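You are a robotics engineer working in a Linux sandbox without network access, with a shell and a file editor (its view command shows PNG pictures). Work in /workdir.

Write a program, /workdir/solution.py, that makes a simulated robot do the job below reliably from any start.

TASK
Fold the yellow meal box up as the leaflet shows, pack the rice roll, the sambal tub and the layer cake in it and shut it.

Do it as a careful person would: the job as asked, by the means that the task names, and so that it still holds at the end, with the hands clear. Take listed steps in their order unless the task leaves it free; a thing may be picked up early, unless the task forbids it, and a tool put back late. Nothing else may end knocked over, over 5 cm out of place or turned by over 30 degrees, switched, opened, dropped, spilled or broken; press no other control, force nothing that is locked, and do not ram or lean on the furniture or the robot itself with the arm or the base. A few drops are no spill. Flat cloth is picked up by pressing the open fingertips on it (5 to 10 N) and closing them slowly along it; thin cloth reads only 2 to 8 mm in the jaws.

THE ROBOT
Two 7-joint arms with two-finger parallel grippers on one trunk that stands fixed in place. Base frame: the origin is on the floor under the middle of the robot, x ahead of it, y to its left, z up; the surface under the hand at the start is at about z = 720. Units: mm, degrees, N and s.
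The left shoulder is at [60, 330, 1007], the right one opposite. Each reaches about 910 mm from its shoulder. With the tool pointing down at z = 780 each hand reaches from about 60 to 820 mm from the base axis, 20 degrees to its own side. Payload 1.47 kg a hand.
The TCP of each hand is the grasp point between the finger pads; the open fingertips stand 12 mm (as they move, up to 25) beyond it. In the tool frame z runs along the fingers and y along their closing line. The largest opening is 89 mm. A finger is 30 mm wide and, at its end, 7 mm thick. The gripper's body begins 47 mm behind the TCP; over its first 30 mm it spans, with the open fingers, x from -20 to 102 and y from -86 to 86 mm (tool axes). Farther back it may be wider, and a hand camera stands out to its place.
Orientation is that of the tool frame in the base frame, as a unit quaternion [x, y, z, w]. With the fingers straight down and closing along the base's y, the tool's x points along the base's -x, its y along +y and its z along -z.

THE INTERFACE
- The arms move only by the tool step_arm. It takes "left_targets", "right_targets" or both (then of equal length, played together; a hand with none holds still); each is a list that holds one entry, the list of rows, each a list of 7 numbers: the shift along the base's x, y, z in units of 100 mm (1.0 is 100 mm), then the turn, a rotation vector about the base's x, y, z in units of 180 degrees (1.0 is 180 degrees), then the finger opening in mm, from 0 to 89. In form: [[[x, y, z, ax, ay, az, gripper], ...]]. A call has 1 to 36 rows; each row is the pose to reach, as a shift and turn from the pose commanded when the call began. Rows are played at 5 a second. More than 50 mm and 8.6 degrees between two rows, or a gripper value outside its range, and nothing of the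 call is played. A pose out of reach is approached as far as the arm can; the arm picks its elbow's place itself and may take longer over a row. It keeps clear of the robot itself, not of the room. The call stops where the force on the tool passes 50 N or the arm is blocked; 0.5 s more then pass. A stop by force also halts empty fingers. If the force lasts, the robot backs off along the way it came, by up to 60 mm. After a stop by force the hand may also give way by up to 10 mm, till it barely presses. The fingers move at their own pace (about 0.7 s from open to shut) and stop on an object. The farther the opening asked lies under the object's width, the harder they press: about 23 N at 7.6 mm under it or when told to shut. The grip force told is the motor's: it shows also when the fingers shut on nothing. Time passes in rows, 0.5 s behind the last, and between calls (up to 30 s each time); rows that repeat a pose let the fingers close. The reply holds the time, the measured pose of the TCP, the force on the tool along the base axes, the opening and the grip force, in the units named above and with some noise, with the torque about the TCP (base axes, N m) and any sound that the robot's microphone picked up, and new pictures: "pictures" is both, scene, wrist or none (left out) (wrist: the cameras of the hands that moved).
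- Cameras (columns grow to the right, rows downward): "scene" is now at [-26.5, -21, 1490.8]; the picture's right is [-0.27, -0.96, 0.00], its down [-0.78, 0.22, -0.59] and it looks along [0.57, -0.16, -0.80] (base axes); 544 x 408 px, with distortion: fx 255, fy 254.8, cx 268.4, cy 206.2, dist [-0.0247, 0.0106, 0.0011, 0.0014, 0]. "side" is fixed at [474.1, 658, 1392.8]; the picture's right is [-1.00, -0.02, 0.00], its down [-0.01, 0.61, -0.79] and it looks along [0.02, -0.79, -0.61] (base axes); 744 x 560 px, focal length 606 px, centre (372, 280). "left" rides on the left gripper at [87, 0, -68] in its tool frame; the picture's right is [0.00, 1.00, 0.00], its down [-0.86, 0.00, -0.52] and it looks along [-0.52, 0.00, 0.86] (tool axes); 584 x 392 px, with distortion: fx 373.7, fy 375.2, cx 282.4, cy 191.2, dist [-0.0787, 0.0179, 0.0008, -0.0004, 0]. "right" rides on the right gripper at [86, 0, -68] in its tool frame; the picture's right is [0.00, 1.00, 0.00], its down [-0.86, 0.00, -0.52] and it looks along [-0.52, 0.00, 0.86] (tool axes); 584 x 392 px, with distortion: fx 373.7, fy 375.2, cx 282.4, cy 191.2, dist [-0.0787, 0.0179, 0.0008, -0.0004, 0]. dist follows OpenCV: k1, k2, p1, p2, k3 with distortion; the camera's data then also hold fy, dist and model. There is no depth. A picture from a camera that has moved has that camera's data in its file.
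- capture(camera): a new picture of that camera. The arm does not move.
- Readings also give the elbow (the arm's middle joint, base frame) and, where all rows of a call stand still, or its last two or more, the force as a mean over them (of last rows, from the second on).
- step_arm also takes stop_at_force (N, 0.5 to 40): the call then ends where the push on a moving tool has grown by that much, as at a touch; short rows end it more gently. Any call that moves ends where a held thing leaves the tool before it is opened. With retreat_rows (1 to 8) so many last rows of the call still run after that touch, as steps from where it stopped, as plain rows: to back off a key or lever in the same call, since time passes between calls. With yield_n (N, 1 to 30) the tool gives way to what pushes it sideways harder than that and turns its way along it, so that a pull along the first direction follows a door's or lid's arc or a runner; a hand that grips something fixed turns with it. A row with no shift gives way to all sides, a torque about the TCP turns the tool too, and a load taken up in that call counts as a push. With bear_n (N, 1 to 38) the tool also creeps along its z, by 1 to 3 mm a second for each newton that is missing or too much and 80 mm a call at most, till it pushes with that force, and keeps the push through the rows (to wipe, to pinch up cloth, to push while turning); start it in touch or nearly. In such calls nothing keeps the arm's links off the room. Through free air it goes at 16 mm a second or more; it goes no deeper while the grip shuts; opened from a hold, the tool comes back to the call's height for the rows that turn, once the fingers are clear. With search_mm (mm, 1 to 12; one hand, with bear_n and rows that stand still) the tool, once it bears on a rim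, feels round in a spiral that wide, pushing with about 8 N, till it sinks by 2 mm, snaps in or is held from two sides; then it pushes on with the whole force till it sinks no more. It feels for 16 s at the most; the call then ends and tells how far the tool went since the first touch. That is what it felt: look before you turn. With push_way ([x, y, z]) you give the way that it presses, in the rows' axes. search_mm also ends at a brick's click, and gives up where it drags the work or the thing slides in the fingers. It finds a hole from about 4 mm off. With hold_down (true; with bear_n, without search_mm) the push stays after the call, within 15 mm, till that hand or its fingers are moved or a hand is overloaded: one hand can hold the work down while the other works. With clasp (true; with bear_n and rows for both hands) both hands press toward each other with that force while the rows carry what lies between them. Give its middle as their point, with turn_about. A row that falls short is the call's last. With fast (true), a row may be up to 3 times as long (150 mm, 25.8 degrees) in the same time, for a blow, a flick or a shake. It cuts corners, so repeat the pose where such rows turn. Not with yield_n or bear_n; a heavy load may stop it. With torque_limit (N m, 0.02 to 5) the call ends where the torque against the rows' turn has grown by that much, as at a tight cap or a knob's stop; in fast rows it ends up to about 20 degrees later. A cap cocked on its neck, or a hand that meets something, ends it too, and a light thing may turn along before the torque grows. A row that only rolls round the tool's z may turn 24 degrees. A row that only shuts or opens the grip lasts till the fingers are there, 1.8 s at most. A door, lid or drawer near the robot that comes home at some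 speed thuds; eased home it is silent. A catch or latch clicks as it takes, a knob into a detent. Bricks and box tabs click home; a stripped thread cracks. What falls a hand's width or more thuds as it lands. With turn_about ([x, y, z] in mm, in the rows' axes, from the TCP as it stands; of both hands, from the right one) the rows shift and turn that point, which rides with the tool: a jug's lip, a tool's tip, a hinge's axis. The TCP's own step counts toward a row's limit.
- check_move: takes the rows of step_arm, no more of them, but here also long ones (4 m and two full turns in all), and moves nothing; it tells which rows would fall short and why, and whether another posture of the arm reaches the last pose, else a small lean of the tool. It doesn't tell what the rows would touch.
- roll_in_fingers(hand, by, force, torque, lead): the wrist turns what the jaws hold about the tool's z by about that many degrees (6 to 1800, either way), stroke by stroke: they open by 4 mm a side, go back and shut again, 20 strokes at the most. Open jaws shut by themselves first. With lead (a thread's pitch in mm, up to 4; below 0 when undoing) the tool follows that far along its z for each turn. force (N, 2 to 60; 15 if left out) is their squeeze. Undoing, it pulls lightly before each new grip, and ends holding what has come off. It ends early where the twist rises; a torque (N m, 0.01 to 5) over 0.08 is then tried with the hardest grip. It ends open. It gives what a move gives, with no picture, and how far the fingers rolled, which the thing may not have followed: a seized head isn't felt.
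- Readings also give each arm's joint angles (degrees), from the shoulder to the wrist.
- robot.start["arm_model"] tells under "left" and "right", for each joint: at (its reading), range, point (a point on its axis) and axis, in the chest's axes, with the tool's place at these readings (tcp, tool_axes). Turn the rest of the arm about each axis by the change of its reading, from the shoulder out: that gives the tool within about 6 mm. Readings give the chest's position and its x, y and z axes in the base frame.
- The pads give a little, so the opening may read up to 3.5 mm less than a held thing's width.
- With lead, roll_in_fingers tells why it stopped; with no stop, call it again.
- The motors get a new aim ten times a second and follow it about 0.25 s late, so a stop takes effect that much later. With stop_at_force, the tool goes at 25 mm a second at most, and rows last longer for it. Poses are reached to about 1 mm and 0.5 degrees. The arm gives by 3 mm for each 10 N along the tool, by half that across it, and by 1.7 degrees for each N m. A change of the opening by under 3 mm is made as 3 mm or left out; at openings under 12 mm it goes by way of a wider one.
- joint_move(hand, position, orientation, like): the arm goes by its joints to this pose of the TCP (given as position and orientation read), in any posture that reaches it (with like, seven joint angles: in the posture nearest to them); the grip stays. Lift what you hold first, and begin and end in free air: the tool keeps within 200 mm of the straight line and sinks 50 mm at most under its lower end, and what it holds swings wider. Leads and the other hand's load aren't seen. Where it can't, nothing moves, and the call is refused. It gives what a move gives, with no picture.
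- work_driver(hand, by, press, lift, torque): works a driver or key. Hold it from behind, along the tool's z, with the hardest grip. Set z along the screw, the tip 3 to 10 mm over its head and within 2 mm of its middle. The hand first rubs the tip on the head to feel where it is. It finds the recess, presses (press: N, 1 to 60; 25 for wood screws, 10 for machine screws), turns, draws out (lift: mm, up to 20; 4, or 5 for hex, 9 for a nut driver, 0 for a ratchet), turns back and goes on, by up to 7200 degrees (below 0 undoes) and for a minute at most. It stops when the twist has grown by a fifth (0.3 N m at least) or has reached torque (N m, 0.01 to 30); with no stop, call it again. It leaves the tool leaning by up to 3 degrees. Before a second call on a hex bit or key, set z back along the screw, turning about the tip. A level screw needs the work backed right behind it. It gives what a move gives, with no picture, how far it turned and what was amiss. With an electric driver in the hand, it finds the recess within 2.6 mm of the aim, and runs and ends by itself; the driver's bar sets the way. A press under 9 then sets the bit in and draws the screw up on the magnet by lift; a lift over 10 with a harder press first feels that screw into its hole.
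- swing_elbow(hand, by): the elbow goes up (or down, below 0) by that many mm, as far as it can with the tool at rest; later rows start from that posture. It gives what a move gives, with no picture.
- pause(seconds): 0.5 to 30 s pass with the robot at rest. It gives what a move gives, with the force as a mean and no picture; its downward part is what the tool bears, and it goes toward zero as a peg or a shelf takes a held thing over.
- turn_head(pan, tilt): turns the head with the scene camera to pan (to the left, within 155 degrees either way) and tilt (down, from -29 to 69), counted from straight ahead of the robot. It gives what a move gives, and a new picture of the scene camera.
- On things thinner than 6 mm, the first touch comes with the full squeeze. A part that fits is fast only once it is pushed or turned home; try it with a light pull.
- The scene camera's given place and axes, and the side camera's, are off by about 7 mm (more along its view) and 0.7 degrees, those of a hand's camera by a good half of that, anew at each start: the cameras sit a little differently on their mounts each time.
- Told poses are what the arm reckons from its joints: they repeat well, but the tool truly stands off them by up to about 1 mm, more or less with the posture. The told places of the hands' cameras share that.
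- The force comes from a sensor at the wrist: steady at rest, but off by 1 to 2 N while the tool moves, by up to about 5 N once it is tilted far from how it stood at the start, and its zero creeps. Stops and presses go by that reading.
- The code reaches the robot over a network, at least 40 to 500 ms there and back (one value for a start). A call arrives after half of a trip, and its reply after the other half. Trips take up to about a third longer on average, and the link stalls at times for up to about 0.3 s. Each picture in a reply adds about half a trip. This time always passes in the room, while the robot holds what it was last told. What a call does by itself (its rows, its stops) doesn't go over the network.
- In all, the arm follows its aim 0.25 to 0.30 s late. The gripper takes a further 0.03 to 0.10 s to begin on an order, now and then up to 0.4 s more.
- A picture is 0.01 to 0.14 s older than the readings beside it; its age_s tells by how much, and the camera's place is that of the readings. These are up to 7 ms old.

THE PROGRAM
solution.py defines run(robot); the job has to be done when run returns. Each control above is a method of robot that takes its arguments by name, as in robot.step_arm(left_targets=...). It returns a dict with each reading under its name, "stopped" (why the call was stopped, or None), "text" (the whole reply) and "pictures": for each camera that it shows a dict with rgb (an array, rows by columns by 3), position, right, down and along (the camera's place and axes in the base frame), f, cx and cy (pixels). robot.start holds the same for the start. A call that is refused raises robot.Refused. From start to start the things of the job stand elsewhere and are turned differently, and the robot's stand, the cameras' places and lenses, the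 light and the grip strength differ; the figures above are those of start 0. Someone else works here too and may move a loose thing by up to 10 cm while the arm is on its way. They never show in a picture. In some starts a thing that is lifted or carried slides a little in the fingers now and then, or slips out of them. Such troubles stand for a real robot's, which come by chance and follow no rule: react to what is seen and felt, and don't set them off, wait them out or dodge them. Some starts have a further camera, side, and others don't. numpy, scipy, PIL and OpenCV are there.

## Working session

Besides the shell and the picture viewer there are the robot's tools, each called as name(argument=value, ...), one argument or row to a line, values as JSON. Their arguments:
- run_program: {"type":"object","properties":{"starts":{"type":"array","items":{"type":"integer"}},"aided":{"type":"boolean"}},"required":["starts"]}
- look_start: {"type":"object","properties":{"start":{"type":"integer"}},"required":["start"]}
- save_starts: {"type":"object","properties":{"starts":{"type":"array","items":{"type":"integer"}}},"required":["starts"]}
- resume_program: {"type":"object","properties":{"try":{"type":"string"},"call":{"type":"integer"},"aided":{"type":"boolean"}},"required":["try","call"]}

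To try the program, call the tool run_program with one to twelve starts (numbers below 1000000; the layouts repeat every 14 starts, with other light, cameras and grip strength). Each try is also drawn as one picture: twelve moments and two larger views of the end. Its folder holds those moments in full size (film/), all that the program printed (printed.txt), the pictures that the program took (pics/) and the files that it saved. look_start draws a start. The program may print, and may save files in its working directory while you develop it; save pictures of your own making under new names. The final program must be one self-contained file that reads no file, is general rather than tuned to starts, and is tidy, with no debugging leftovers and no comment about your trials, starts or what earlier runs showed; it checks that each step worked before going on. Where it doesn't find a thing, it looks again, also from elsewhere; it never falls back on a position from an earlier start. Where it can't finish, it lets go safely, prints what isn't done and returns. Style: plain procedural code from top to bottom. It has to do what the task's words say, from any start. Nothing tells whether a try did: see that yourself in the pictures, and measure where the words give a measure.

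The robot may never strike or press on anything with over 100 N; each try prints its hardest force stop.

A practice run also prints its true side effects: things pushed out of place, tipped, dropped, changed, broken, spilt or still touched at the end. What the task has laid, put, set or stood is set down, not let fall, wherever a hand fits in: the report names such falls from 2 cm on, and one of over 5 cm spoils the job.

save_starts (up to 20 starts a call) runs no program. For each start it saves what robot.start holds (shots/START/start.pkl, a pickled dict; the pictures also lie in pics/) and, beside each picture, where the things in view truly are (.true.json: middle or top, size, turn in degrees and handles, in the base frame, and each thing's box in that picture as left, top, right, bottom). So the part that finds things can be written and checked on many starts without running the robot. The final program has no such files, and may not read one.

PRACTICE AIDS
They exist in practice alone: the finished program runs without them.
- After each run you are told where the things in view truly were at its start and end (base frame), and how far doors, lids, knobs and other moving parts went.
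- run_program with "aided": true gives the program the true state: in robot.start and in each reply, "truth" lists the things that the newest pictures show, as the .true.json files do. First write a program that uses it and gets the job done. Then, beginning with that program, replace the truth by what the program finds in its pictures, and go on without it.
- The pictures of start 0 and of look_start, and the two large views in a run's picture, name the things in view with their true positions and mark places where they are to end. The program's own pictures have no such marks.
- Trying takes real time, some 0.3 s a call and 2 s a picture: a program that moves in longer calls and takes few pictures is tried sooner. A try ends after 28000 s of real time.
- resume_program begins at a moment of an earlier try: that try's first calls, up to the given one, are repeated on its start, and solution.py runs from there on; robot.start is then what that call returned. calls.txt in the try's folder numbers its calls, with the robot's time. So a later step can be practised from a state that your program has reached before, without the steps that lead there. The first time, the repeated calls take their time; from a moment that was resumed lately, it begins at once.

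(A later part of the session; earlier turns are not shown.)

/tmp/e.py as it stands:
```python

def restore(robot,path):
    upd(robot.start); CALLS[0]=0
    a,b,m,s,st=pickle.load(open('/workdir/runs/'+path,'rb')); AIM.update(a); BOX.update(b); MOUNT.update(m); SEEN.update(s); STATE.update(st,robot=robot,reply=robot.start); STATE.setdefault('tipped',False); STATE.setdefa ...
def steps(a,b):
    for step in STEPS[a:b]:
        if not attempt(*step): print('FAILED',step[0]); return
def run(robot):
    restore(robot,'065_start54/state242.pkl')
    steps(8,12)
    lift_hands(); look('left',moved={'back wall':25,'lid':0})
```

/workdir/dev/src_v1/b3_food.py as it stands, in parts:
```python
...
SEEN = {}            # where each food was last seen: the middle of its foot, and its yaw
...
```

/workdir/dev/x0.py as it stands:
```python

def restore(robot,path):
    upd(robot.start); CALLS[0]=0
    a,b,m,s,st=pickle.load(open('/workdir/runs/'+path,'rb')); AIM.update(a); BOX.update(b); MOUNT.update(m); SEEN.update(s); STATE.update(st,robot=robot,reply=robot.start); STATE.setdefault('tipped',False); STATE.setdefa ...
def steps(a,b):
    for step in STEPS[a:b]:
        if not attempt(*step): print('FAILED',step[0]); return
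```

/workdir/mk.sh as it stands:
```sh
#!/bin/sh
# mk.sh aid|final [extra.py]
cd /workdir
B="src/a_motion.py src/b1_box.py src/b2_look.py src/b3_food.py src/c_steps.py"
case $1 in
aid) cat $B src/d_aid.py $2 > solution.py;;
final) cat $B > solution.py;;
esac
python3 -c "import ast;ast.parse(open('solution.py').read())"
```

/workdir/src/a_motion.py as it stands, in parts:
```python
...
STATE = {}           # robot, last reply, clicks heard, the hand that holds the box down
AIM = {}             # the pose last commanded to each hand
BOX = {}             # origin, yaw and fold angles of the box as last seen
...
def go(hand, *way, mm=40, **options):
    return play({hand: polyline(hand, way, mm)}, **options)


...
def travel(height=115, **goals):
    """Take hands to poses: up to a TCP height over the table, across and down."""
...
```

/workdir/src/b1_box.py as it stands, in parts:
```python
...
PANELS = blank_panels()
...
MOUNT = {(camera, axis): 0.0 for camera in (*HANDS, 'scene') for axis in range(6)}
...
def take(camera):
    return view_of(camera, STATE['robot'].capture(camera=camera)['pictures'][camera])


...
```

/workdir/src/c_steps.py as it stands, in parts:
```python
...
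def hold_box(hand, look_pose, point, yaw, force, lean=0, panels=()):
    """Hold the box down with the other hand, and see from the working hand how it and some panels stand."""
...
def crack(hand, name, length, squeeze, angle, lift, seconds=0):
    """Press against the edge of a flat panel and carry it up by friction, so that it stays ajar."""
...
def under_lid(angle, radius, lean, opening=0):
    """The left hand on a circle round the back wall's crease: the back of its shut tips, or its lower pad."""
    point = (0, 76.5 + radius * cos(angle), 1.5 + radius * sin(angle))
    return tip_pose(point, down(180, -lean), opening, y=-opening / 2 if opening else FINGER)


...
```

resume_program(
  try="065_start54",
  call=242,
  aided=true,
)

```text
start 54: the program crashed; ended at 516 s after 39 calls; force stops 0; side effects: meal box is still touched; picture: runs/088_start54/film.png
truly, at the start (base frame, mm): yellow meal box middle [522.0, -188.0, 721.0], turned 8.0 degrees; rice roll middle [475.0, -584.0, 738.0], turned 100.0 degrees; yellow meal box inside top [522.0, -186.0, 723.0], turned 8.0 degrees; sambal tub middle [549.0, -570.0, 738.0], turned 100.0 degrees; layer cake middle [623.0, -557.0, 738.0], turned 100.0 degrees; yellow meal box left lid wing middle [385.0, 4.0, 721.0], turned to 0.0 degrees (shut 90.0, open 0.0); yellow meal box left back ear middle [388.0, -103.0, 721.0], turned to 0.0 degrees (shut 90.0, open 0.0); yellow meal box lid middle [494.0, 16.0, 721.0], turned to 0.0 degrees (shut 90.0, open 0.0); yellow meal box back wall middle [507.0, -83.0, 721.0], turned to -0.0 degrees (shut 90.0, open 0.0); serving tray middle [549.0, -570.0, 725.0], turned 100.0 degrees; yellow meal box left side middle [402.0, -205.0, 721.0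], turned to -0.0 degrees (shut 90.0, open 0.0); yellow meal box lid flap middle [480.0, 111.0, 721.0], turned to 0.0 degrees (shut 90.0, open 0.0); yellow meal box inner wall middle [545.0, -357.0, 721.0], turned to 0.0 degrees (shut 90.0, open 0.0); yellow meal box left front ear middle [417.0, -306.0, 721.0], turned to -0.0 degrees (shut 90.0, open 0.0); yellow meal box right lid wing middle [601.0, 34.0, 721.0], turned to 0.0 degrees (shut 90.0, open 0.0); yellow meal box wall top middle [541.0, -325.0, 721.0], turned to -0.0 degrees (shut 90.0, open 0.0)
truly, at the end (base frame, mm): yellow meal box middle [503.0, -59.0, 721.0], turned -14.0 degrees; rice roll middle [475.0, -584.0, 738.0], turned 100.0 degrees; yellow meal box inside top [503.0, -58.0, 723.0], turned -14.0 degrees; sambal tub middle [549.0, -570.0, 738.0], turned 100.0 degrees; layer cake middle [623.0, -557.0, 738.0], turned 100.0 degrees; yellow meal box inner wall middle [486.0, -127.0, 751.0], turned to 89.8 degrees (shut 90.0, open 0.0); yellow meal box front wall middle [484.0, -134.0, 751.0], turned to 89.5 degrees (shut 90.0, open 0.0); yellow meal box wall top middle [485.0, -131.0, 780.0], turned to 89.5 degrees (shut 90.0, open 0.0); yellow meal box left front ear middle [426.0, -116.0, 750.0], turned to 89.6 degrees (shut 90.0, open 0.0); yellow meal box right front ear middle [545.0, -145.0, 750.0], turned to 89.6 degrees (shut 90.0, open 0.0); yellow meal box left side middle [415.0, -37.0, 751.0], turned to 91.3 degrees (shut 90.0, open 0.0); yellow meal box right side middle [591.0, -81.0, 751.0], turned to 91.2 degrees (shut 90.0, open 0.0); yellow meal box left back ear middle [461.0, 26.0, 750.0], turned to 92.0 degrees (shut 90.0, open 0.0); yellow meal box right back ear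 middle [580.0, -4.0, 750.0], turned to 91.5 degrees (shut 90.0, open 0.0); yellow meal box back wall middle [528.0, 43.0, 721.0], turned to 0.0 degrees (shut 90.0, open 0.0); yellow meal box lid middle [552.0, 139.0, 739.0], turned to 14.0 degrees (shut 90.0, open 0.0)
truly, parts that move: yellow meal box left lid wing turns from 90 (shut) to 0 (open) degrees: 0 at the start, 0 to 0.1 on the way, 0.1 at the end; yellow meal box left back ear turns from 90 (shut) to 0 (open) degrees: 0 at the start, -54.1 to 156.6 on the way, 92 at the end; yellow meal box lid turns from 90 (shut) to 0 (open) degrees: 0 at the start, -0.3 to 14 on the way, 14 at the end; yellow meal box back wall turns from 90 (shut) to 0 (open) degrees: -0 at the start, -1 to 4.8 on the way, 0 at the end; yellow meal box left side turns from 90 (shut) to 0 (open) degrees: -0 at the start, -0 to 153.6 on the way, 91.3 at the end; yellow meal box lid flap turns from 90 (shut) to 0 (open) degrees: 0 at the start, 0 to 55.6 on the way, 27.2 at the end; yellow meal box inner wall turns from 90 (shut) to 0 (open) degrees: 0 at the start, 0 to 108.5 on the way, 89.8 at the end; yellow meal box left front ear turns from 90 (shut) to 0 (open) degrees: -0 at the start, -54.1 to 160.8 on the way, 89.6 at the end
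Trying to raise the back wall: a pose is out of reach
The hands could not be taken clear: a pose is out of reach
Trying to raise the back wall: a pose is out of reach
The hands could not be taken clear: a pose is out of reach
Trying to raise the back wall: a pose is out of reach
The hands could not be taken clear: a pose is out of reach
FAILED raise the back wall
Traceback (most recent call last):
  File "solution.py", line 1359, in run
    lift_hands(); look('left',moved={'back wall':25,'lid':0})
    ~~~~~~~~~~^^
  File "solution.py", line 311, in lift_hands
    go_both([lifted('left')], [lifted('right')])
    ~~~~~~~^^^^^^^^^^^^^^^^^^^^^^^^^^^^^^^^^^^^^
  File "solution.py", line 165, in go_both
    play({'left': polyline('left', left, mm), 'right': polyline('right', right, mm)})
    ~~~~^^^^^^^^^^^^^^^^^^^^^^^^^^^^^^^^^^^^^^^^^^^^^^^^^^^^^^^^^^^^^^^^^^^^^^^^^^^^^
  File "solution.py", line 150, in play
    raise Trouble(why)
<run_path>.Trouble: a pose is out of reach
```

```bash
cd /workdir; cat > dev/tr.sh <<'EOF'
#!/bin/sh
sed -e 's/Ls=.*I=[0-9]* //' -e 's/ out of reach, approached as far as the arm can/ OOR/' runs/$1/trace.txt | cut -c1-${2:-190}
EOF
chmod +x dev/tr.sh; dev/tr.sh 088_start54 230; cat runs/088_start54/looks.txt; cat runs/088_start54/q.txt | sed -n '15,30p' | cut -c1-90
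```

```text
== raise the back wall
1 446s lift_hands<take_places l[1,202,209]F[0,0,0]g88/0 r[70,-54,135]F[0,0,0]g88/0 box=[-1, 1, 2],-0.0,0  
2 448s take_places<hold_box l[-26,308,209]F[0,0,0]g88/0 r[70,-54,135]F[0,0,0]g88/0 box=[-1, 1, 2],-0.0,0  
3 453s travel<take_places l[102,340,129]F[0,0,0]g88/0 r[19,-20,128]F[0,0,0]g0/17 box=[-1, 1, 2],-0.0,0  
4 454s take_places<hold_box l[120,265,129]F[0,0,0]g88/0 r[0,55,128]F[0,0,0]g0/16 box=[-1, 1, 2],-0.0,0  
6 457s travel<press l[120,264,129]F[0,0,0]g88/0 r[1,220,13]F[0,1,0]g0/17 box=[-2, 1, 2],-0.2,0  
7 458s keep_elbow_up<travel l[120,264,129]F[0,0,0]g88/0 r[0,220,12]F[0,1,0]g0/17 box=[-2, 1, 2],-0.2,0 right hand OOR: row 1 
8 459s press<hold_box l[120,264,129]F[0,0,0]g88/0 r[1,219,12]F[0,1,0]g0/16 box=[-2, 1, 2],-0.2,0  
9 461s press<hold_box l[120,264,129]F[0,0,0]g88/0 r[-1,218,4]F[-3,-5,31]g0/16 box=[-1, 2, 2],-0.2,0  
10 462s hold_box<raise_back_wall l[120,264,130]F[0,0,0]g88/0 r[-1,218,4]F[-3,-5,31]g0/17 box=[-1, 2, 2],-0.2,0  
12 466s travel<crack l[0,351,7]F[0,1,0]g0/16 r[-1,218,4]F[-3,-5,31]g0/16 box=[-1, 2, 2],-0.1,0  
13 468s keep_elbow_up<travel l[0,351,8]F[0,1,0]g0/17 r[-1,218,4]F[-3,-5,31]g0/17 box=[-1, 2, 2],-0.1,0 left hand OOR: row 1 
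14 469s crack<raise_back_wall l[-1,343,-3]F[0,0,0]g0/16 r[-1,218,4]F[-3,-5,31]g0/16 box=[-1, 2, 2],-0.1,0  
15 471s crack<raise_back_wall l[-1,343,-2]F[0,20,0]g0/16 r[-1,218,4]F[-3,-12,31]g0/16 Fl=1 box=[-1, 2, 2],-0.1,0  
16 475s crack<raise_back_wall l[-1,322,26]F[0,5,2]g0/15 r[-1,218,4]F[-3,-11,30]g0/17 Fl=56 box=[-1, 2, 2],-0.1,0  
17 476s crack<raise_back_wall l[0,352,3]F[0,0,0]g0/16 r[-1,218,4]F[-4,-6,31]g0/16 Fl=27 box=[-1, 2, 2],-0.1,0  
18 478s lift_hands<take_places l[1,352,124]F[0,0,0]g0/16 r[-1,218,4]F[-4,-5,30]g0/17 Fl=27 box=[-1, 2, 2],-0.1,0  
19 480s lift_hands<take_places l[1,352,124]F[0,0,0]g0/16 r[0,219,13]F[0,0,0]g0/17 Fl=27 box=[-1, 2, 2],-0.1,0  
20 482s lift_hands<take_places l[0,352,125]F[0,0,-1]g0/16 r[0,219,127]F[0,1,0]g0/17 Fl=27 box=[-1, 2, 2],-0.1,0  
21 484s take_places<hold_box l[0,352,125]F[0,0,0]g0/16 r[67,-51,128]F[0,1,0]g0/17 Fl=27 box=[-1, 2, 2],-0.1,0  
22 492s travel<take_places l[113,287,169]F[0,0,0]g89/0 r[18,-75,128]F[0,0,0]g0/17 Fl=27 box=[-1, 2, 2],-0.1,0  
23 493s travel<take_places l[113,287,169]F[0,0,0]g89/0 r[13,-77,129]F[0,0,0]g0/17 Fl=27 box=[-1, 2, 2],-0.1,0  
24 495s take_places<hold_box l[126,235,169]F[0,0,0]g89/0 r[0,-25,128]F[0,0,0]g0/17 Fl=27 box=[-1, 2, 2],-0.1,0  
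26 497s travel<press l[126,235,169]F[0,0,0]g89/0 r[0,-26,9]F[0,0,0]g0/17 Fl=27 box=[0, 2, 2],-0.1,0  
27 499s press<hold_box l[126,235,169]F[0,1,0]g89/0 r[-1,-27,3]F[-3,-3,24]g0/15 Fl=27 box=[0, 2, 1],-0.1,0  
29 502s travel<raise_back_wall l[0,313,38]F[0,0,0]g89/0 r[-1,-27,3]F[-3,-3,25]g0/15 Fl=27 box=[0, 1, 1],-0.1,0  
30 504s raise_back_wall<attempt l[0,284,37]F[0,0,0]g89/0 r[-1,-27,3]F[-3,-3,24]g0/15 Fl=27 box=[0, 1, 1],-0.1,0  
31 510s raise_back_wall<attempt l[1,49,249]F[0,0,0]g89/0 r[-1,-27,3]F[-4,-3,25]g0/15 Lid=14 Fl=27 box=[0, 1, 1],-0.1,0 left hand OOR: row 31 (row 31: the arm would meet the other arm; short by 10.0 mm and 0.0 degrees) 
32 511s lift_hands<let_go l[1,50,249]F[0,0,0]g89/0 r[-1,-27,3]F[-3,-2,19]g0/15 Lid=14 Fl=27 box=[0, 1, 1],-0.1,0 right hand OOR: row 1 (row 1: the arm would meet the other arm; short by 5.0 mm and 0.0 degrees) 
== raise the back wall
34 512s lift_hands<take_places l[-6,37,249]F[0,0,0]g89/0 r[-3,-40,3]F[-3,-2,20]g0/15 Lid=14 Fl=27 box=[-4, -12, 1],2.9,0 right hand OOR: row 1 (row 1: the arm would meet the other arm; short by 31.0 mm and 0.0 degrees) 
35 513s lift_hands<let_go l[-6,37,249]F[0,0,0]g89/0 r[-3,-40,3]F[-3,-2,20]g0/15 Lid=14 Fl=27 box=[-4, -12, 1],2.9,0 right hand OOR: row 1 (row 1: the arm would meet the other arm; short by 31.0 mm and 0.0 degrees) 
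== raise the back wall
37 514s lift_hands<take_places l[-6,40,249]F[0,0,0]g89/0 r[-2,-37,3]F[-3,-2,20]g0/15 Lid=14 Fl=27 box=[-3, -8, 1],3.9,0 right hand OOR: row 1 (row 1: the arm would meet the other arm; short by 31.0 mm and 0.0 degrees) 
38 515s lift_hands<let_go l[-6,40,249]F[0,0,0]g89/0 r[-2,-37,3]F[-3,-2,20]g0/15 Lid=14 Fl=27 box=[-3, -8, 1],3.9,0 right hand OOR: row 1 (row 1: the arm would meet the other arm; short by 31.0 mm and 0.0 degrees) 
39 516s lift_hands l[-6,40,249]F[0,0,0]g89/0 r[-2,-37,3]F[-3,-2,20]g0/15 Lid=14 Fl=27 box=[-3, -8, 1],3.9,0 right hand OOR: row 1 (row 1: the arm would meet the other arm; short by 31.0 mm and 0.0 degrees) 
v1  the back wall sup96/160 sh1 e1.7,-0.8,0.2 0.1s
v2  the back wall sup85/156 sh0 e0.8,-1.8,0.1 0.1s
v3  the back wall sup97/210 sh0 e0.4,-1.6,0.1 B=-0(-0) Fl=27(27) 0.7s
v4  the back wall sup99/210 sh0 e0.5,-1.4,0.1 0.1s
17 [22.9, 32.7, -18.1, 113.9, 16.5, 35.8, 69.8] [250.8, 266.9, 1226.9] [35.1, 47.2, 8.7, 9
18 [26.0, 19.4, -22.5, 110.8, 9.2, 51.5, 74.8] [197.1, 284.9, 1267.0] [35.1, 47.2, 8.7, 95
19 [26.1, 19.3, -22.5, 110.9, 9.2, 51.5, 74.8] [197.1, 284.9, 1268.0] [35.2, 45.9, 8.4, 95
20 [26.1, 19.0, -22.5, 111.0, 9.1, 51.6, 74.8] [196.1, 286.2, 1268.1] [39.4, 33.0, 1.6, 96
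21 [26.1, 19.0, -22.5, 111.0, 9.1, 51.6, 74.8] [196.1, 286.2, 1268.1] [-33.2, 17.4, 49.3, 
22 [15.8, 36.5, -4.5, 76.8, 2.7, 66.9, -2.5] [269.0, 275.0, 1212.0] [10.0, 8.4, 13.0, 124.
23 [15.8, 36.5, -4.5, 76.8, 2.7, 66.9, -2.5] [269.0, 275.0, 1212.0] [12.5, 8.3, 11.2, 123.
24 [19.6, 39.9, -3.4, 71.1, 2.2, 69.1, 2.1] [275.8, 256.2, 1198.0] [16.6, 12.6, 13.2, 118.
26 [19.5, 39.8, -3.4, 71.3, 2.2, 69.0, 2.1] [276.0, 257.0, 1198.1] [19.0, 26.3, 10.2, 121.
27 [19.5, 39.8, -3.4, 71.2, 2.2, 69.0, 2.1] [276.0, 257.0, 1198.1] [17.4, 27.5, 11.6, 121.
29 [-8.9, 39.2, 3.3, 101.0, 42.0, 64.2, -47.3] [284.0, 362.1, 1201.0] [17.4, 27.5, 11.6, 1
30 [-6.8, 38.0, 4.6, 103.8, 43.4, 61.2, -46.3] [280.0, 352.0, 1206.1] [17.4, 27.5, 11.6, 1
31 [8.7, 14.3, 14.9, 106.4, 44.6, 60.9, -14.0] [178.1, 298.1, 1277.9] [17.4, 27.6, 11.6, 1
32 [8.7, 14.3, 14.9, 106.5, 44.7, 60.9, -14.0] [178.1, 298.1, 1277.9] [17.7, 27.4, 11.4, 1
34 [8.7, 14.3, 14.9, 106.5, 44.7, 60.9, -14.0] [178.1, 298.1, 1277.9] [17.6, 27.4, 11.4, 1
35 [8.7, 14.3, 14.9, 106.5, 44.7, 60.9, -14.0] [178.1, 298.1, 1277.9] [17.6, 27.4, 11.4, 1
```

View /workdir/runs/088_start54/film.png

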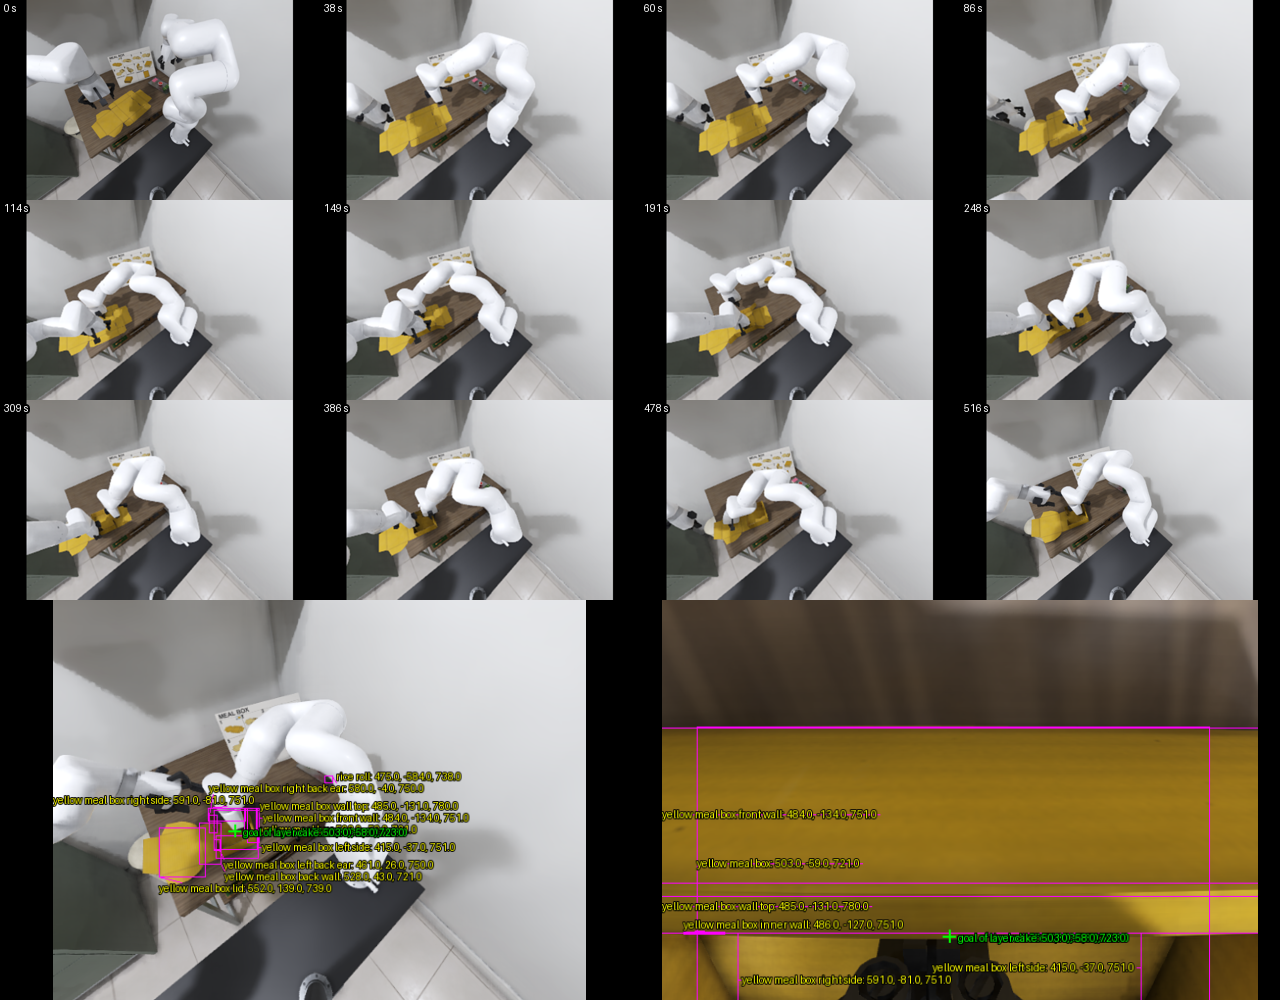

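```bash
cd /workdir; dev/tr.sh 065_start54 200 | sed -n '/== pack the rice/,/== pack the sambal/p' | head -12;  grep -h "B=" runs/065_start*/looks.txt | grep Lid | head -20; grep -h "back wall" runs/06[05]_start*/log.txt | sed 's/Ls=.*I=[0-9]* //'; grep -n "Lid=" runs/042*/printed.txt runs/041*/printed.txt runs/043*/printed.txt| sed 's/Ls=.*I=[0-9]* //' | cut -c1-170 | head -50
```

```text
== pack the rice roll
326 646s lift_hands<pack l[125,190,199]F[0,1,0]g88/0 r[-1,-26,11]F[0,0,0]g0/16 B=30 Lid=14 Lw=94 Rw=97 Fl=54 box=[-1, 1, 1],-0.3,0  
327 648s lift_hands<pack l[125,190,202]F[0,0,0]g88/0 r[-1,-25,189]F[0,0,0]g0/17 B=30 Lw=94 Rw=97 Fl=54 box=[-1, 1, 1],-0.3,0  
328 652s travel<pack l[1,220,229]F[0,1,-1]g88/0 r[-1,-25,189]F[0,0,0]g0/17 B=30 Lw=94 Rw=97 Fl=54 box=[-1, 1, 1],-0.3,0  
329 658s travel<find_food l[1,220,229]F[0,1,0]g88/0 r[79,-175,275]F[0,0,0]g88/0 B=30 Lw=94 Rw=97 Fl=54 box=[-1, 1, 1],-0.3,0  
331 661s travel<come_over l[1,220,229]F[0,0,-1]g88/0 r[96,-516,102]F[0,0,0]g48/0 B=30 Lw=94 Rw=97 Fl=54 box=[-1, 1, 1],-0.3,0  
333 663s travel<come_over l[1,220,229]F[0,0,0]g88/0 r[98,-517,70]F[0,0,0]g62/0 B=30 Lw=94 Rw=97 Fl=54 box=[-1, 1, 1],-0.3,0  
334 664s come_over<pick_up l[1,220,229]F[0,0,-1]g88/0 r[97,-517,45]F[0,0,0]g62/0 B=30 Lw=94 Rw=97 Fl=54 box=[-1, 1, 1],-0.3,0  
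336 667s pick_up<pack l[1,220,229]F[0,0,0]g88/0 r[97,-517,10]F[0,0,0]g62/0 B=30 Lw=94 Rw=97 Fl=54 box=[-1, 1, 1],-0.3,0  
337 668s grip<pick_up l[1,220,229]F[0,0,0]g88/0 r[97,-517,7]F[0,0,0]g44/0 B=30 Lw=94 Rw=97 Fl=54 box=[-1, 1, 1],-0.3,0  
338 669s grip<pick_up l[1,220,229]F[0,0,0]g88/0 r[97,-517,6]F[0,0,0]g40/1 B=30 Lw=94 Rw=97 Fl=54 box=[-1, 1, 1],-0.3,0  
339 670s grip<pick_up l[1,220,229]F[0,1,0]g88/0 r[97,-517,7]F[0,0,0]g35/2 B=30 Lw=94 Rw=97 Fl=54 box=[-1, 1, 1],-0.3,0  
v52  the back wall sup95/237 sh1 e0.1,-0.7,-0.0 B=25(26) Lid=0(14) 0.9s
v45  the back wall sup92/248 sh0 e0.5,-0.2,-0.0 B=26(27) Lid=1(13) 0.9s
v45  the back wall sup91/257 sh1 e-0.8,-1.9,0.2 B=27(28) Lid=1(14) 0.9s
v53  the back wall sup85/245 sh1 e-0.2,-0.5,0.4 B=25(26) Lid=-0(14) 0.9s
v51  the back wall sup91/260 sh1 e0.3,-0.8,0.3 B=29(29) Lid=-1(14) 0.9s
v49  the back wall sup91/267 sh1 e-0.8,0.2,-0.2 B=28(28) Lid=-0(14) 1.0s
v51  the back wall sup88/243 sh1 e1.4,-1.7,0.3 B=29(30) Lid=1(14) 0.8s
v47  the back wall sup85/252 sh0 e-0.7,-0.2,-0.1 B=31(32) Lid=1(14) 2.0s
302 aise the back wall: B=28 Lid=14 Lw=94 Rw=97 Fl=54 box=[0, 1, 1],-0.1,0
303 aise the back wall: B=29 Lid=14 Lw=93 Rw=97 Fl=54 box=[-1, 0, 1],-0.6,0
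324 aise the back wall: B=25 Lid=14 Lw=94 Rw=96 Fl=54 box=[0, 1, 1],-0.3,0
309 aise the back wall: B=29 Lid=13 Lw=92 Rw=97 Fl=55 box=[1, 1, 1],-0.5,0
308 aise the back wall: B=27 Lid=14 Lw=92 Rw=97 Fl=55 box=[0, 1, 1],-0.3,0
308 aise the back wall: B=25 Lid=14 Lw=94 Rw=97 Fl=54 box=[1, 1, 1],-0.1,0
341 aise the back wall: B=31 Lid=13 Lw=93 Rw=97 Fl=55 box=[0, 1, 1],-0.4,0
332 aise the back wall: B=26 Lid=14 Lw=93 Rw=97 Fl=54 box=[0, 1, 1],0.0,0
292 aise the back wall: B=27 Lid=13 Lw=92 Rw=97 Fl=54 box=[0, 0, 1],0.0,0
301 aise the back wall: B=28 Lid=14 Lw=94 Rw=97 Fl=56 box=[1, 2, 1],-0.2,0
341 aise the back wall: B=26 Lid=14 Lw=94 Rw=97 Fl=54 box=[0, 0, 1],-0.4,0
323 aise the back wall: B=29 Lid=14 Lw=95 Rw=97 Fl=54 box=[0, 1, 1],-0.3,0
311 aise the back wall: B=28 Lid=14 Lw=94 Rw=97 Fl=55 box=[1, 0, 1],0.2,0
325 aise the back wall: B=30 Lid=14 Lw=94 Rw=97 Fl=54 box=[-1, 2, 1],-0.3,0
313 aise the back wall: B=32 Lid=14 Lw=96 Rw=98 Fl=55 box=[1, 0, 2],0.1,0
runs/042_start3/printed.txt:1:9 0 [0.0, 292.1, 16.9] [0.3, 0.9, 0.1] Lid=1 Lw=94 Rw=96 Fl=52 box=[-1, -3, 1],-15,0
runs/042_start3/printed.txt:2:10 15 [0.0, 280.4, 71.1] [1.0, 1.0, 0.4] B=9 Lid=8 Lw=94 Rw=96 Fl=53 box=[-1, -3, 1],-15,0
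runs/042_start3/printed.txt:3:11 30 [0.1, 255.3, 121.6] [0.8, 1.3, -0.1] B=16 Lid=13 Lw=94 Rw=96 Fl=60 box=[-1, -3, 1],-15,0
runs/042_start3/printed.txt:4:12 45 [0.1, 218.6, 163.5] [-0.5, 1.5, 0.8] B=28 Lid=14 Lw=94 Rw=96 Fl=65 box=[-1, -3, 1],-15,0
runs/042_start3/printed.txt:5:13 60 [0.5, 166.8, 163.8] [0.4, 2.6, 2.9] B=22 Lid=37 Lw=94 Rw=96 Fl=98 box=[-1, -3, 1],-15,0
runs/042_start3/printed.txt:6:14 75 [0.5, 122.5, 171.3] [-0.3, 1.0, 2.6] B=15 Lid=62 Lw=94 Rw=96 Fl=89 box=[-1, -3, 1],-15,0
runs/042_start3/printed.txt:7:15 90 [-0.1, 77.1, 176.9] [-0.5, 0.7, 1.9] B=19 Lid=75 Lw=94 Rw=96 Fl=75 box=[-1, -3, 1],-15,0
runs/042_start3/printed.txt:8:16 102 [0.1, 40.8, 172.6] [-0.4, 0.5, 1.9] B=20 Lid=84 Lw=94 Rw=96 Fl=70 box=[-1, -3, 1],-15,0
runs/042_start3/printed.txt:9:17 set [0.3, 41.1, 172.5] [-0.0, 0.5, 1.8] B=20 Lid=84 Lw=94 Rw=96 Fl=70 box=[-1, -3, 1],-15,0
runs/042_start3/printed.txt:10:18 rest [0.4, 264.9, 105.4] [0.3, 0.4, 0.5] B=5 Lid=43 Lw=94 Rw=96 Fl=54 box=[-1, -3, 1],-15,0
runs/042_start3/printed.txt:29:62 up [0.3, 67.6, 176.4] [-0.1, 0.7, 1.4] B=5 Lid=83 Lw=94 Rw=96 Fl=64 box=[0, 0, 1],-15,0
runs/042_start3/printed.txt:30:63 20 [1.1, 41.7, 164.8] [1.0, 1.1, 4.9] B=5 Lid=96 Lw=94 Rw=96 Fl=99 box=[0, 0, 1],-15,0
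runs/042_start3/printed.txt:31:64 30 [1.4, 25.0, 157.7] [-7.2, -1.6, 24.1] B=5 Lid=95 Lw=94 Rw=96 Fl=130 box=[0, 0, 2],-15,0
runs/041_start3/printed.txt:1:9 0 [-0.3, 291.5, 16.6] [0.4, 1.1, 0.2] Lid=1 Lw=94 Rw=96 Fl=52 box=[-1, -3, 1],-15,0
runs/041_start3/printed.txt:2:10 15 [0.0, 280.1, 72.3] [1.2, 1.4, 0.4] B=9 Lid=8 Lw=94 Rw=96 Fl=54 box=[-1, -3, 1],-15,0
runs/041_start3/printed.txt:3:11 30 [-0.2, 255.2, 121.8] [0.8, 1.5, 0.5] B=16 Lid=13 Lw=94 Rw=96 Fl=60 box=[-1, -3, 1],-15,0
runs/041_start3/printed.txt:4:12 50 [0.3, 203.3, 175.8] [1.1, 1.4, 1.1] B=34 Lid=14 Lw=94 Rw=96 Fl=65 box=[-1, -3, 1],-15,0
runs/041_start3/printed.txt:5:13 70 [-0.0, 136.3, 207.9] [1.2, 1.9, 1.7] B=53 Lid=14 Lw=94 Rw=96 Fl=70 box=[-1, -3, 1],-15,0
runs/041_start3/printed.txt:6:14 85 [0.0, 80.8, 216.1] [-0.1, 0.8, 2.3] B=68 Lid=14 Lw=94 Rw=96 Fl=76 box=[-1, -3, 1],-15,0
runs/041_start3/printed.txt:7:15 92 [-0.1, 54.8, 215.2] [1.1, 0.8, 2.6] B=75 Lid=13 Lw=94 Rw=96 Fl=79 box=[-1, -3, 1],-15,0
runs/041_start3/printed.txt:8:16 97 [0.2, 36.9, 212.7] [-0.4, 2.8, 4.2] B=80 Lid=13 Lw=94 Rw=96 Fl=81 box=[-1, -3, 1],-15,0
runs/041_start3/printed.txt:9:17 set [0.3, 37.0, 212.8] [0.3, 2.8, 3.5] B=80 Lid=13 Lw=94 Rw=96 Fl=81 box=[-1, -3, 1],-15,0
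runs/043_start3/printed.txt:2:9 5 [0.6, 280.0, 17.0] [0.4, 4.3, 0.4] Lid=2 Lw=94 Rw=96 Fl=69 box=[-1, -3, 1],-15,0
runs/043_start3/printed.txt:3:10 15 [1.0, 270.2, 37.0] [0.3, 7.6, 1.5] B=1 Lid=7 Lw=94 Rw=96 Fl=96 box=[-1, -3, 1],-15,0
runs/043_start3/printed.txt:4:11 30 [1.0, 248.9, 86.4] [-0.2, 6.2, 2.9] B=6 Lid=22 Lw=94 Rw=96 Fl=102 box=[-1, -3, 1],-15,0
runs/043_start3/printed.txt:5:12 45 [1.1, 213.7, 128.3] [1.4, 3.0, 2.2] B=5 Lid=45 Lw=94 Rw=96 Fl=81 box=[-1, -3, 1],-15,0
runs/043_start3/printed.txt:6:13 60 [0.1, 172.7, 158.9] [0.7, 1.6, 1.1] B=10 Lid=57 Lw=94 Rw=96 Fl=66 box=[-1, -3, 1],-15,0
runs/043_start3/printed.txt:7:14 75 [0.3, 125.8, 177.9] [1.1, 1.1, 0.8] B=9 Lid=68 Lw=94 Rw=96 Fl=67 box=[-1, -3, 1],-15,0
runs/043_start3/printed.txt:8:15 90 [-0.0, 78.9, 184.1] [0.9, 0.9, 1.3] B=9 Lid=76 Lw=94 Rw=96 Fl=70 box=[-1, -3, 1],-15,0
runs/043_start3/printed.txt:9:16 102 [-0.3, 40.2, 180.3] [0.6, 0.4, 0.6] Lid=31 Lw=94 Rw=96 Fl=56 box=[-1, -3, 1],-15,0
runs/043_start3/printed.txt:10:17 set [-0.1, 40.8, 180.5] [0.6, 0.3, 0.5] Lid=31 Lw=94 Rw=96 Fl=56 box=[-1, -3, 1],-15,0
runs/043_start3/printed.txt:11:18 rest [0.2, 252.5, 68.6] [0.7, 0.2, 0.6] Lid=14 Lw=94 Rw=96 Fl=47 box=[-1, -3, 1],-15,0
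runs/043_start3/printed.txt:30:61 up [0.4, 69.8, 183.9] [0.4, 0.1, 0.7] Lid=16 Lw=94 Rw=96 Fl=47 box=[0, 1, 1],-15,0
runs/043_start3/printed.txt:31:62 turned [-0.1, 40.3, 180.1] [0.4, 0.4, 0.6] Lid=16 Lw=94 Rw=96 Fl=47 box=[0, 1, 1],-15,0
runs/043_start3/printed.txt:32:63 20 [0.3, 40.8, 164.1] [0.7, -0.0, 0.7] Lid=21 Lw=94 Rw=96 Fl=47 box=[0, 1, 1],-15,0
runs/043_start3/printed.txt:33:64 30 [0.1, 28.6, 147.1] [0.5, -0.1, 1.0] Lid=21 Lw=94 Rw=96 Fl=47 box=[0, 1, 1],-15,0
runs/043_start3/printed.txt:34:65 40 [0.4, 19.5, 131.8] [0.8, 0.2, 1.0] Lid=21 Lw=94 Rw=96 Fl=47 box=[0, 1, 1],-15,0
runs/043_start3/printed.txt:35:66 48 [0.5, 12.7, 120.0] [0.5, -0.1, 0.9] Lid=21 Lw=94 Rw=96 Fl=47 box=[0, 1, 1],-15,0
runs/043_start3/printed.txt:36:67 56 [0.4, 7.6, 108.8] [0.5, 0.4, 0.8] Lid=21 Lw=94 Rw=96 Fl=47 box=[0, 1, 1],-15,0
runs/043_start3/printed.txt:37:68 B [0.6, 79.4, 50.4] [0.9, 0.8, 0.2] Lid=21 Lw=94 Rw=96 Fl=47 box=[0, 1, 1],-15,0
runs/043_start3/printed.txt:38:71 -95 [1.1, -93.4, 64.3] [0.1, -0.4, 0.2] Lid=21 Lw=94 Rw=96 Fl=47 box=[0, 1, 1],-15,0
runs/043_start3/printed.txt:39:72 -85 [0.2, -84.0, 63.9] [0.2, -0.4, 0.1] Lid=21 Lw=94 Rw=96 Fl=47 box=[0, 1, 1],-15,0
runs/043_start3/printed.txt:40:73 -75 [1.0, -73.9, 64.5] [0.2, -0.4, 0.2] Lid=21 Lw=94 Rw=96 Fl=47 box=[0, 1, 1],-15,0
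runs/043_start3/printed.txt:41:74 -68 [-0.1, -66.8, 64.0] [0.2, -0.5, 0.1] Lid=21 Lw=94 Rw=96 Fl=47 box=[0, 1, 1],-15,0
runs/043_start3/printed.txt:42:75 -63.5 [0.5, -62.6, 64.2] [0.1, -0.2, 0.2] Lid=21 Lw=94 Rw=96 Fl=47 box=[0, 1, 1],-15,0
runs/043_start3/printed.txt:43:76 27 [0.6, -62.9, 64.1] [0.0, -0.4, 0.2] Lid=21 Lw=94 Rw=96 Fl=47 box=[0, 1, 1],-15,0
runs/043_start3/printed.txt:44:77 23 [0.6, -63.9, 64.1] [0.1, -0.2, 0.3] Lid=21 Lw=94 Rw=96 Fl=47 box=[0, 1, 1],-15,0
runs/043_start3/printed.txt:45:78 19 [0.7, -66.1, 64.1] [0.2, -0.3, 0.2] Lid=21 Lw=94 Rw=96 Fl=47 box=[0, 1, 1],-15,0
runs/043_start3/printed.txt:46:80 out [0.4, 79.1, 50.1] [0.6, 0.6, 0.8] Lid=21 Lw=94 Rw=96 Fl=47 box=[0, 1, 1],-15,0
runs/043_start3/printed.txt:47:81 15 [0.5, 79.2, 50.9] [0.6, 0.4, 0.3] Lid=21 Lw=94 Rw=96 Fl=47 box=[0, 1, 1],-15,0
```

```bash
cd /workdir; ls runs/088_start54/film runs/088_start54/pics | tail -32; cat dev/mv.py; tail -12 runs/088_start54/calls.txt | cut -c1-150
```

```text
runs/088_start54/film:
00_0s.png
01_38s.png
02_60s.png
03_86s.png
04_114s.png
05_149s.png
06_191s.png
07_248s.png
08_309s.png
09_386s.png
10_478s.png
11_516s.png

runs/088_start54/pics:
281_left.json
281_left.png
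287_left.json
287_left.png
293_left.json
293_left.png
308_left.json
308_left.png
311_left.json
311_left.png
317_scene.json
317_scene.png
320_scene.json
320_scene.png
#!/usr/bin/env python3
"""mv.py rundir idx,idx.. [cols] [scale]: montage of vNNN.pkl pictures"""
import sys,pickle,cv2,numpy as np,glob
def montage(ims,cols,out='pics/m.png'):
    while len(ims)%cols: ims.append(ims[0]*0)
    cv2.imwrite(out,np.vstack([np.hstack(ims[i:i+cols]) for i in range(0,len(ims),cols)]))
if __name__=='__main__':
    d='runs/'+sys.argv[1]; a=sys.argv[2]
    idx=range(*map(int,a.split(':'))) if ':' in a else map(int,a.split(','))
    cols=int(sys.argv[3]); sc=float(sys.argv[4]); ims=[]
    for i in idx:
        try: v=pickle.load(open(f'{d}/v{i:03d}.pkl','rb'))
        except FileNotFoundError: continue
        im=cv2.resize(v['pic']['rgb'][...,::-1],(int(584*sc),int(392*sc)),interpolation=cv2.INTER_AREA)
        cv2.putText(im,f"{i} {v['pic']['camera'][0]} {v['step'][-16:]}",(3,14),0,.45,(0,255,255),1); ims.append(im)
    montage(ims,cols)
270 499.1 s capture
271 502.1 s step_arm
272 503.5 s step_arm
273 510.4 s step_arm
274 511.2 s step_arm
275 511.3 s capture
276 512.3 s step_arm
277 513.2 s step_arm
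278 513.3 s capture
279 514.3 s step_arm
280 515.2 s step_arm
281 516.0 s step_arm
```

```bash
cd /workdir; python3 - <<'EOF'
import cv2,numpy as np
a=cv2.imread('runs/088_start54/pics/320_scene.png'); b=cv2.imread('runs/088_start54/film/11_516s.png'); print(a.shape,b.shape)
cv2.imwrite('pics/m.png',np.hstack([cv2.resize(a[130:330,0:260],None,fx=2.2,fy=2.2),cv2.resize(b[130:330,0:260],None,fx=2.2,fy=2.2)]))
EOF
```

```text
(408, 544, 3) (400, 640, 3)
```

View /workdir/pics/m.png

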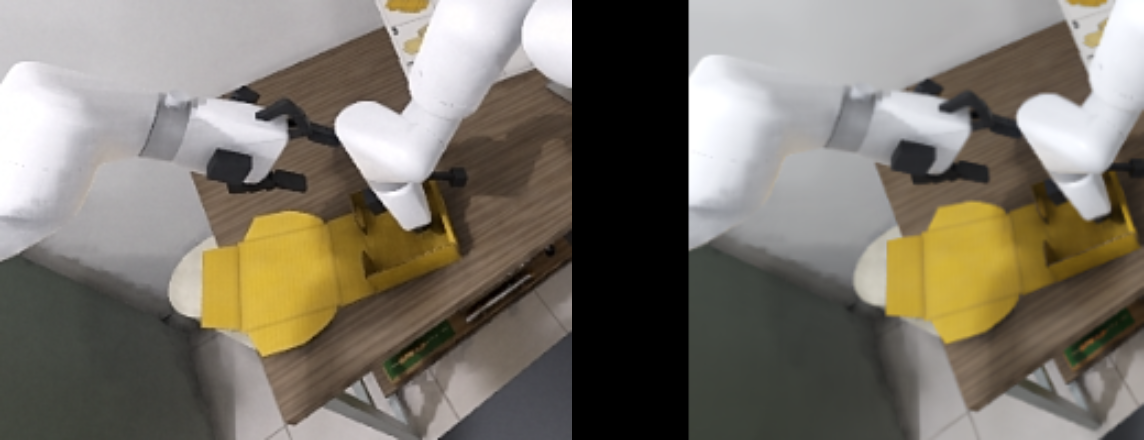

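```bash
cd /workdir; cat > /tmp/m.py <<'EOF'
def run(robot):
    restore(robot,'065_start54/state242.pkl')
    hold_box('left', (120, 265, 180), (0, 215), 360, 28, 30)
    crack('left', 'lid flap', PANELS['lid flap']['length'], 16, 30, 4, seconds=2)
    BOX['angles']['lid flap'] = 20
    hold_box('left', (125, 235, 180, 89, 170), (0, 15), 180, 20, 20, panels=['back wall', 'lid flap'])
    first=1.5; G=50
    travel(height=200, left=under_lid(first, 270, 42, G))
    pickle.dump((dict(AIM),copy.deepcopy(BOX),MOUNT,SEEN,{k:v for k,v in STATE.items() if k not in ('robot','reply')}),open(f'state{CALLS[0]}.pkl','wb'))
    go('left', under_lid(first, 240, 42, G), mm=8)
    for by in (3,5,8,11,14,18,22,27,33,40,50):
        go('left', under_lid(by, np.interp(by - first, (4, 24, 50), (240, 235, 218)), 42, G), mm=12)
        if by in (3,8,14): take('left')
EOF
cat dev/x0.py /tmp/m.py > /tmp/e.py; ./mk.sh aid /tmp/e.py
```

```text
(no output)
```

resume_program(
  try="065_start54",
  call=242,
  aided=true,
)

```text
start 54: the program ran to its end; ended at 516 s after 44 calls; force stops 0; side effects: meal box is still touched; meal box flap is still touched; picture: runs/089_start54/film.png
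truly, at the start (base frame, mm): yellow meal box middle [522.0, -188.0, 721.0], turned 8.0 degrees; rice roll middle [475.0, -584.0, 738.0], turned 100.0 degrees; yellow meal box inside top [522.0, -186.0, 723.0], turned 8.0 degrees; sambal tub middle [549.0, -570.0, 738.0], turned 100.0 degrees; layer cake middle [623.0, -557.0, 738.0], turned 100.0 degrees; yellow meal box left lid wing middle [385.0, 4.0, 721.0], turned to 0.0 degrees (shut 90.0, open 0.0); yellow meal box left back ear middle [388.0, -103.0, 721.0], turned to 0.0 degrees (shut 90.0, open 0.0); yellow meal box lid middle [494.0, 16.0, 721.0], turned to 0.0 degrees (shut 90.0, open 0.0); yellow meal box back wall middle [507.0, -83.0, 721.0], turned to -0.0 degrees (shut 90.0, open 0.0); serving tray middle [549.0, -570.0, 725.0], turned 100.0 degrees; yellow meal box left side middle [402.0, -205.0, 721.0], turned to -0.0 degrees (shut 90.0, open 0.0); yellow meal box lid flap middle [480.0, 111.0, 721.0], turned to 0.0 degrees (shut 90.0, open 0.0); yellow meal box inner wall middle [545.0, -357.0, 721.0], turned to 0.0 degrees (shut 90.0, open 0.0); yellow meal box left front ear middle [417.0, -306.0, 721.0], turned to -0.0 degrees (shut 90.0, open 0.0); yellow meal box right lid wing middle [601.0, 34.0, 721.0], turned to 0.0 degrees (shut 90.0, open 0.0); yellow meal box wall top middle [541.0, -325.0, 721.0], turned to -0.0 degrees (shut 90.0, open 0.0)
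truly, at the end (base frame, mm): yellow meal box middle [503.0, -60.0, 721.0], turned -14.0 degrees; rice roll middle [475.0, -584.0, 738.0], turned 100.0 degrees; yellow meal box inside top [503.0, -58.0, 723.0], turned -14.0 degrees; sambal tub middle [549.0, -570.0, 738.0], turned 100.0 degrees; layer cake middle [623.0, -557.0, 738.0], turned 100.0 degrees; yellow meal box lid flap middle [555.0, 152.0, 894.0], turned to 19.1 degrees (shut 90.0, open 0.0); yellow meal box inner wall middle [486.0, -127.0, 751.0], turned to 89.8 degrees (shut 90.0, open 0.0); yellow meal box front wall middle [484.0, -134.0, 751.0], turned to 89.5 degrees (shut 90.0, open 0.0); yellow meal box left back ear middle [460.0, 25.0, 750.0], turned to 92.0 degrees (shut 90.0, open 0.0); yellow meal box wall top middle [485.0, -131.0, 780.0], turned to 89.5 degrees (shut 90.0, open 0.0); yellow meal box right back ear middle [580.0, -4.0, 750.0], turned to 91.5 degrees (shut 90.0, open 0.0); yellow meal box left side middle [415.0, -38.0, 751.0], turned to 91.3 degrees (shut 90.0, open 0.0); yellow meal box back wall middle [527.0, 37.0, 740.0], turned to 38.3 degrees (shut 90.0, open 0.0); yellow meal box right side middle [591.0, -82.0, 751.0], turned to 91.2 degrees (shut 90.0, open 0.0); yellow meal box left front ear middle [425.0, -116.0, 750.0], turned to 89.6 degrees (shut 90.0, open 0.0); yellow meal box lid middle [543.0, 102.0, 814.0], turned to 13.9 degrees (shut 90.0, open 0.0)
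truly, parts that move: yellow meal box left lid wing turns from 90 (shut) to 0 (open) degrees: 0 at the start, 0 to 0.1 on the way, 0.1 at the end; yellow meal box left back ear turns from 90 (shut) to 0 (open) degrees: 0 at the start, 0 to 92 on the way, 92 at the end; yellow meal box lid turns from 90 (shut) to 0 (open) degrees: 0 at the start, 0 to 14 on the way, 13.9 at the end; yellow meal box back wall turns from 90 (shut) to 0 (open) degrees: -0 at the start, -0 to 38.3 on the way, 38.3 at the end; yellow meal box left side turns from 90 (shut) to 0 (open) degrees: -0 at the start, -0 to 91.3 on the way, 91.3 at the end; yellow meal box lid flap turns from 90 (shut) to 0 (open) degrees: 0 at the start, 0 to 34.4 on the way, 19.1 at the end; yellow meal box inner wall turns from 90 (shut) to 0 (open) degrees: 0 at the start, 0 to 89.8 on the way, 89.8 at the end; yellow meal box left front ear turns from 90 (shut) to 0 (open) degrees: -0 at the start, -0 to 89.6 on the way, 89.6 at the end
```

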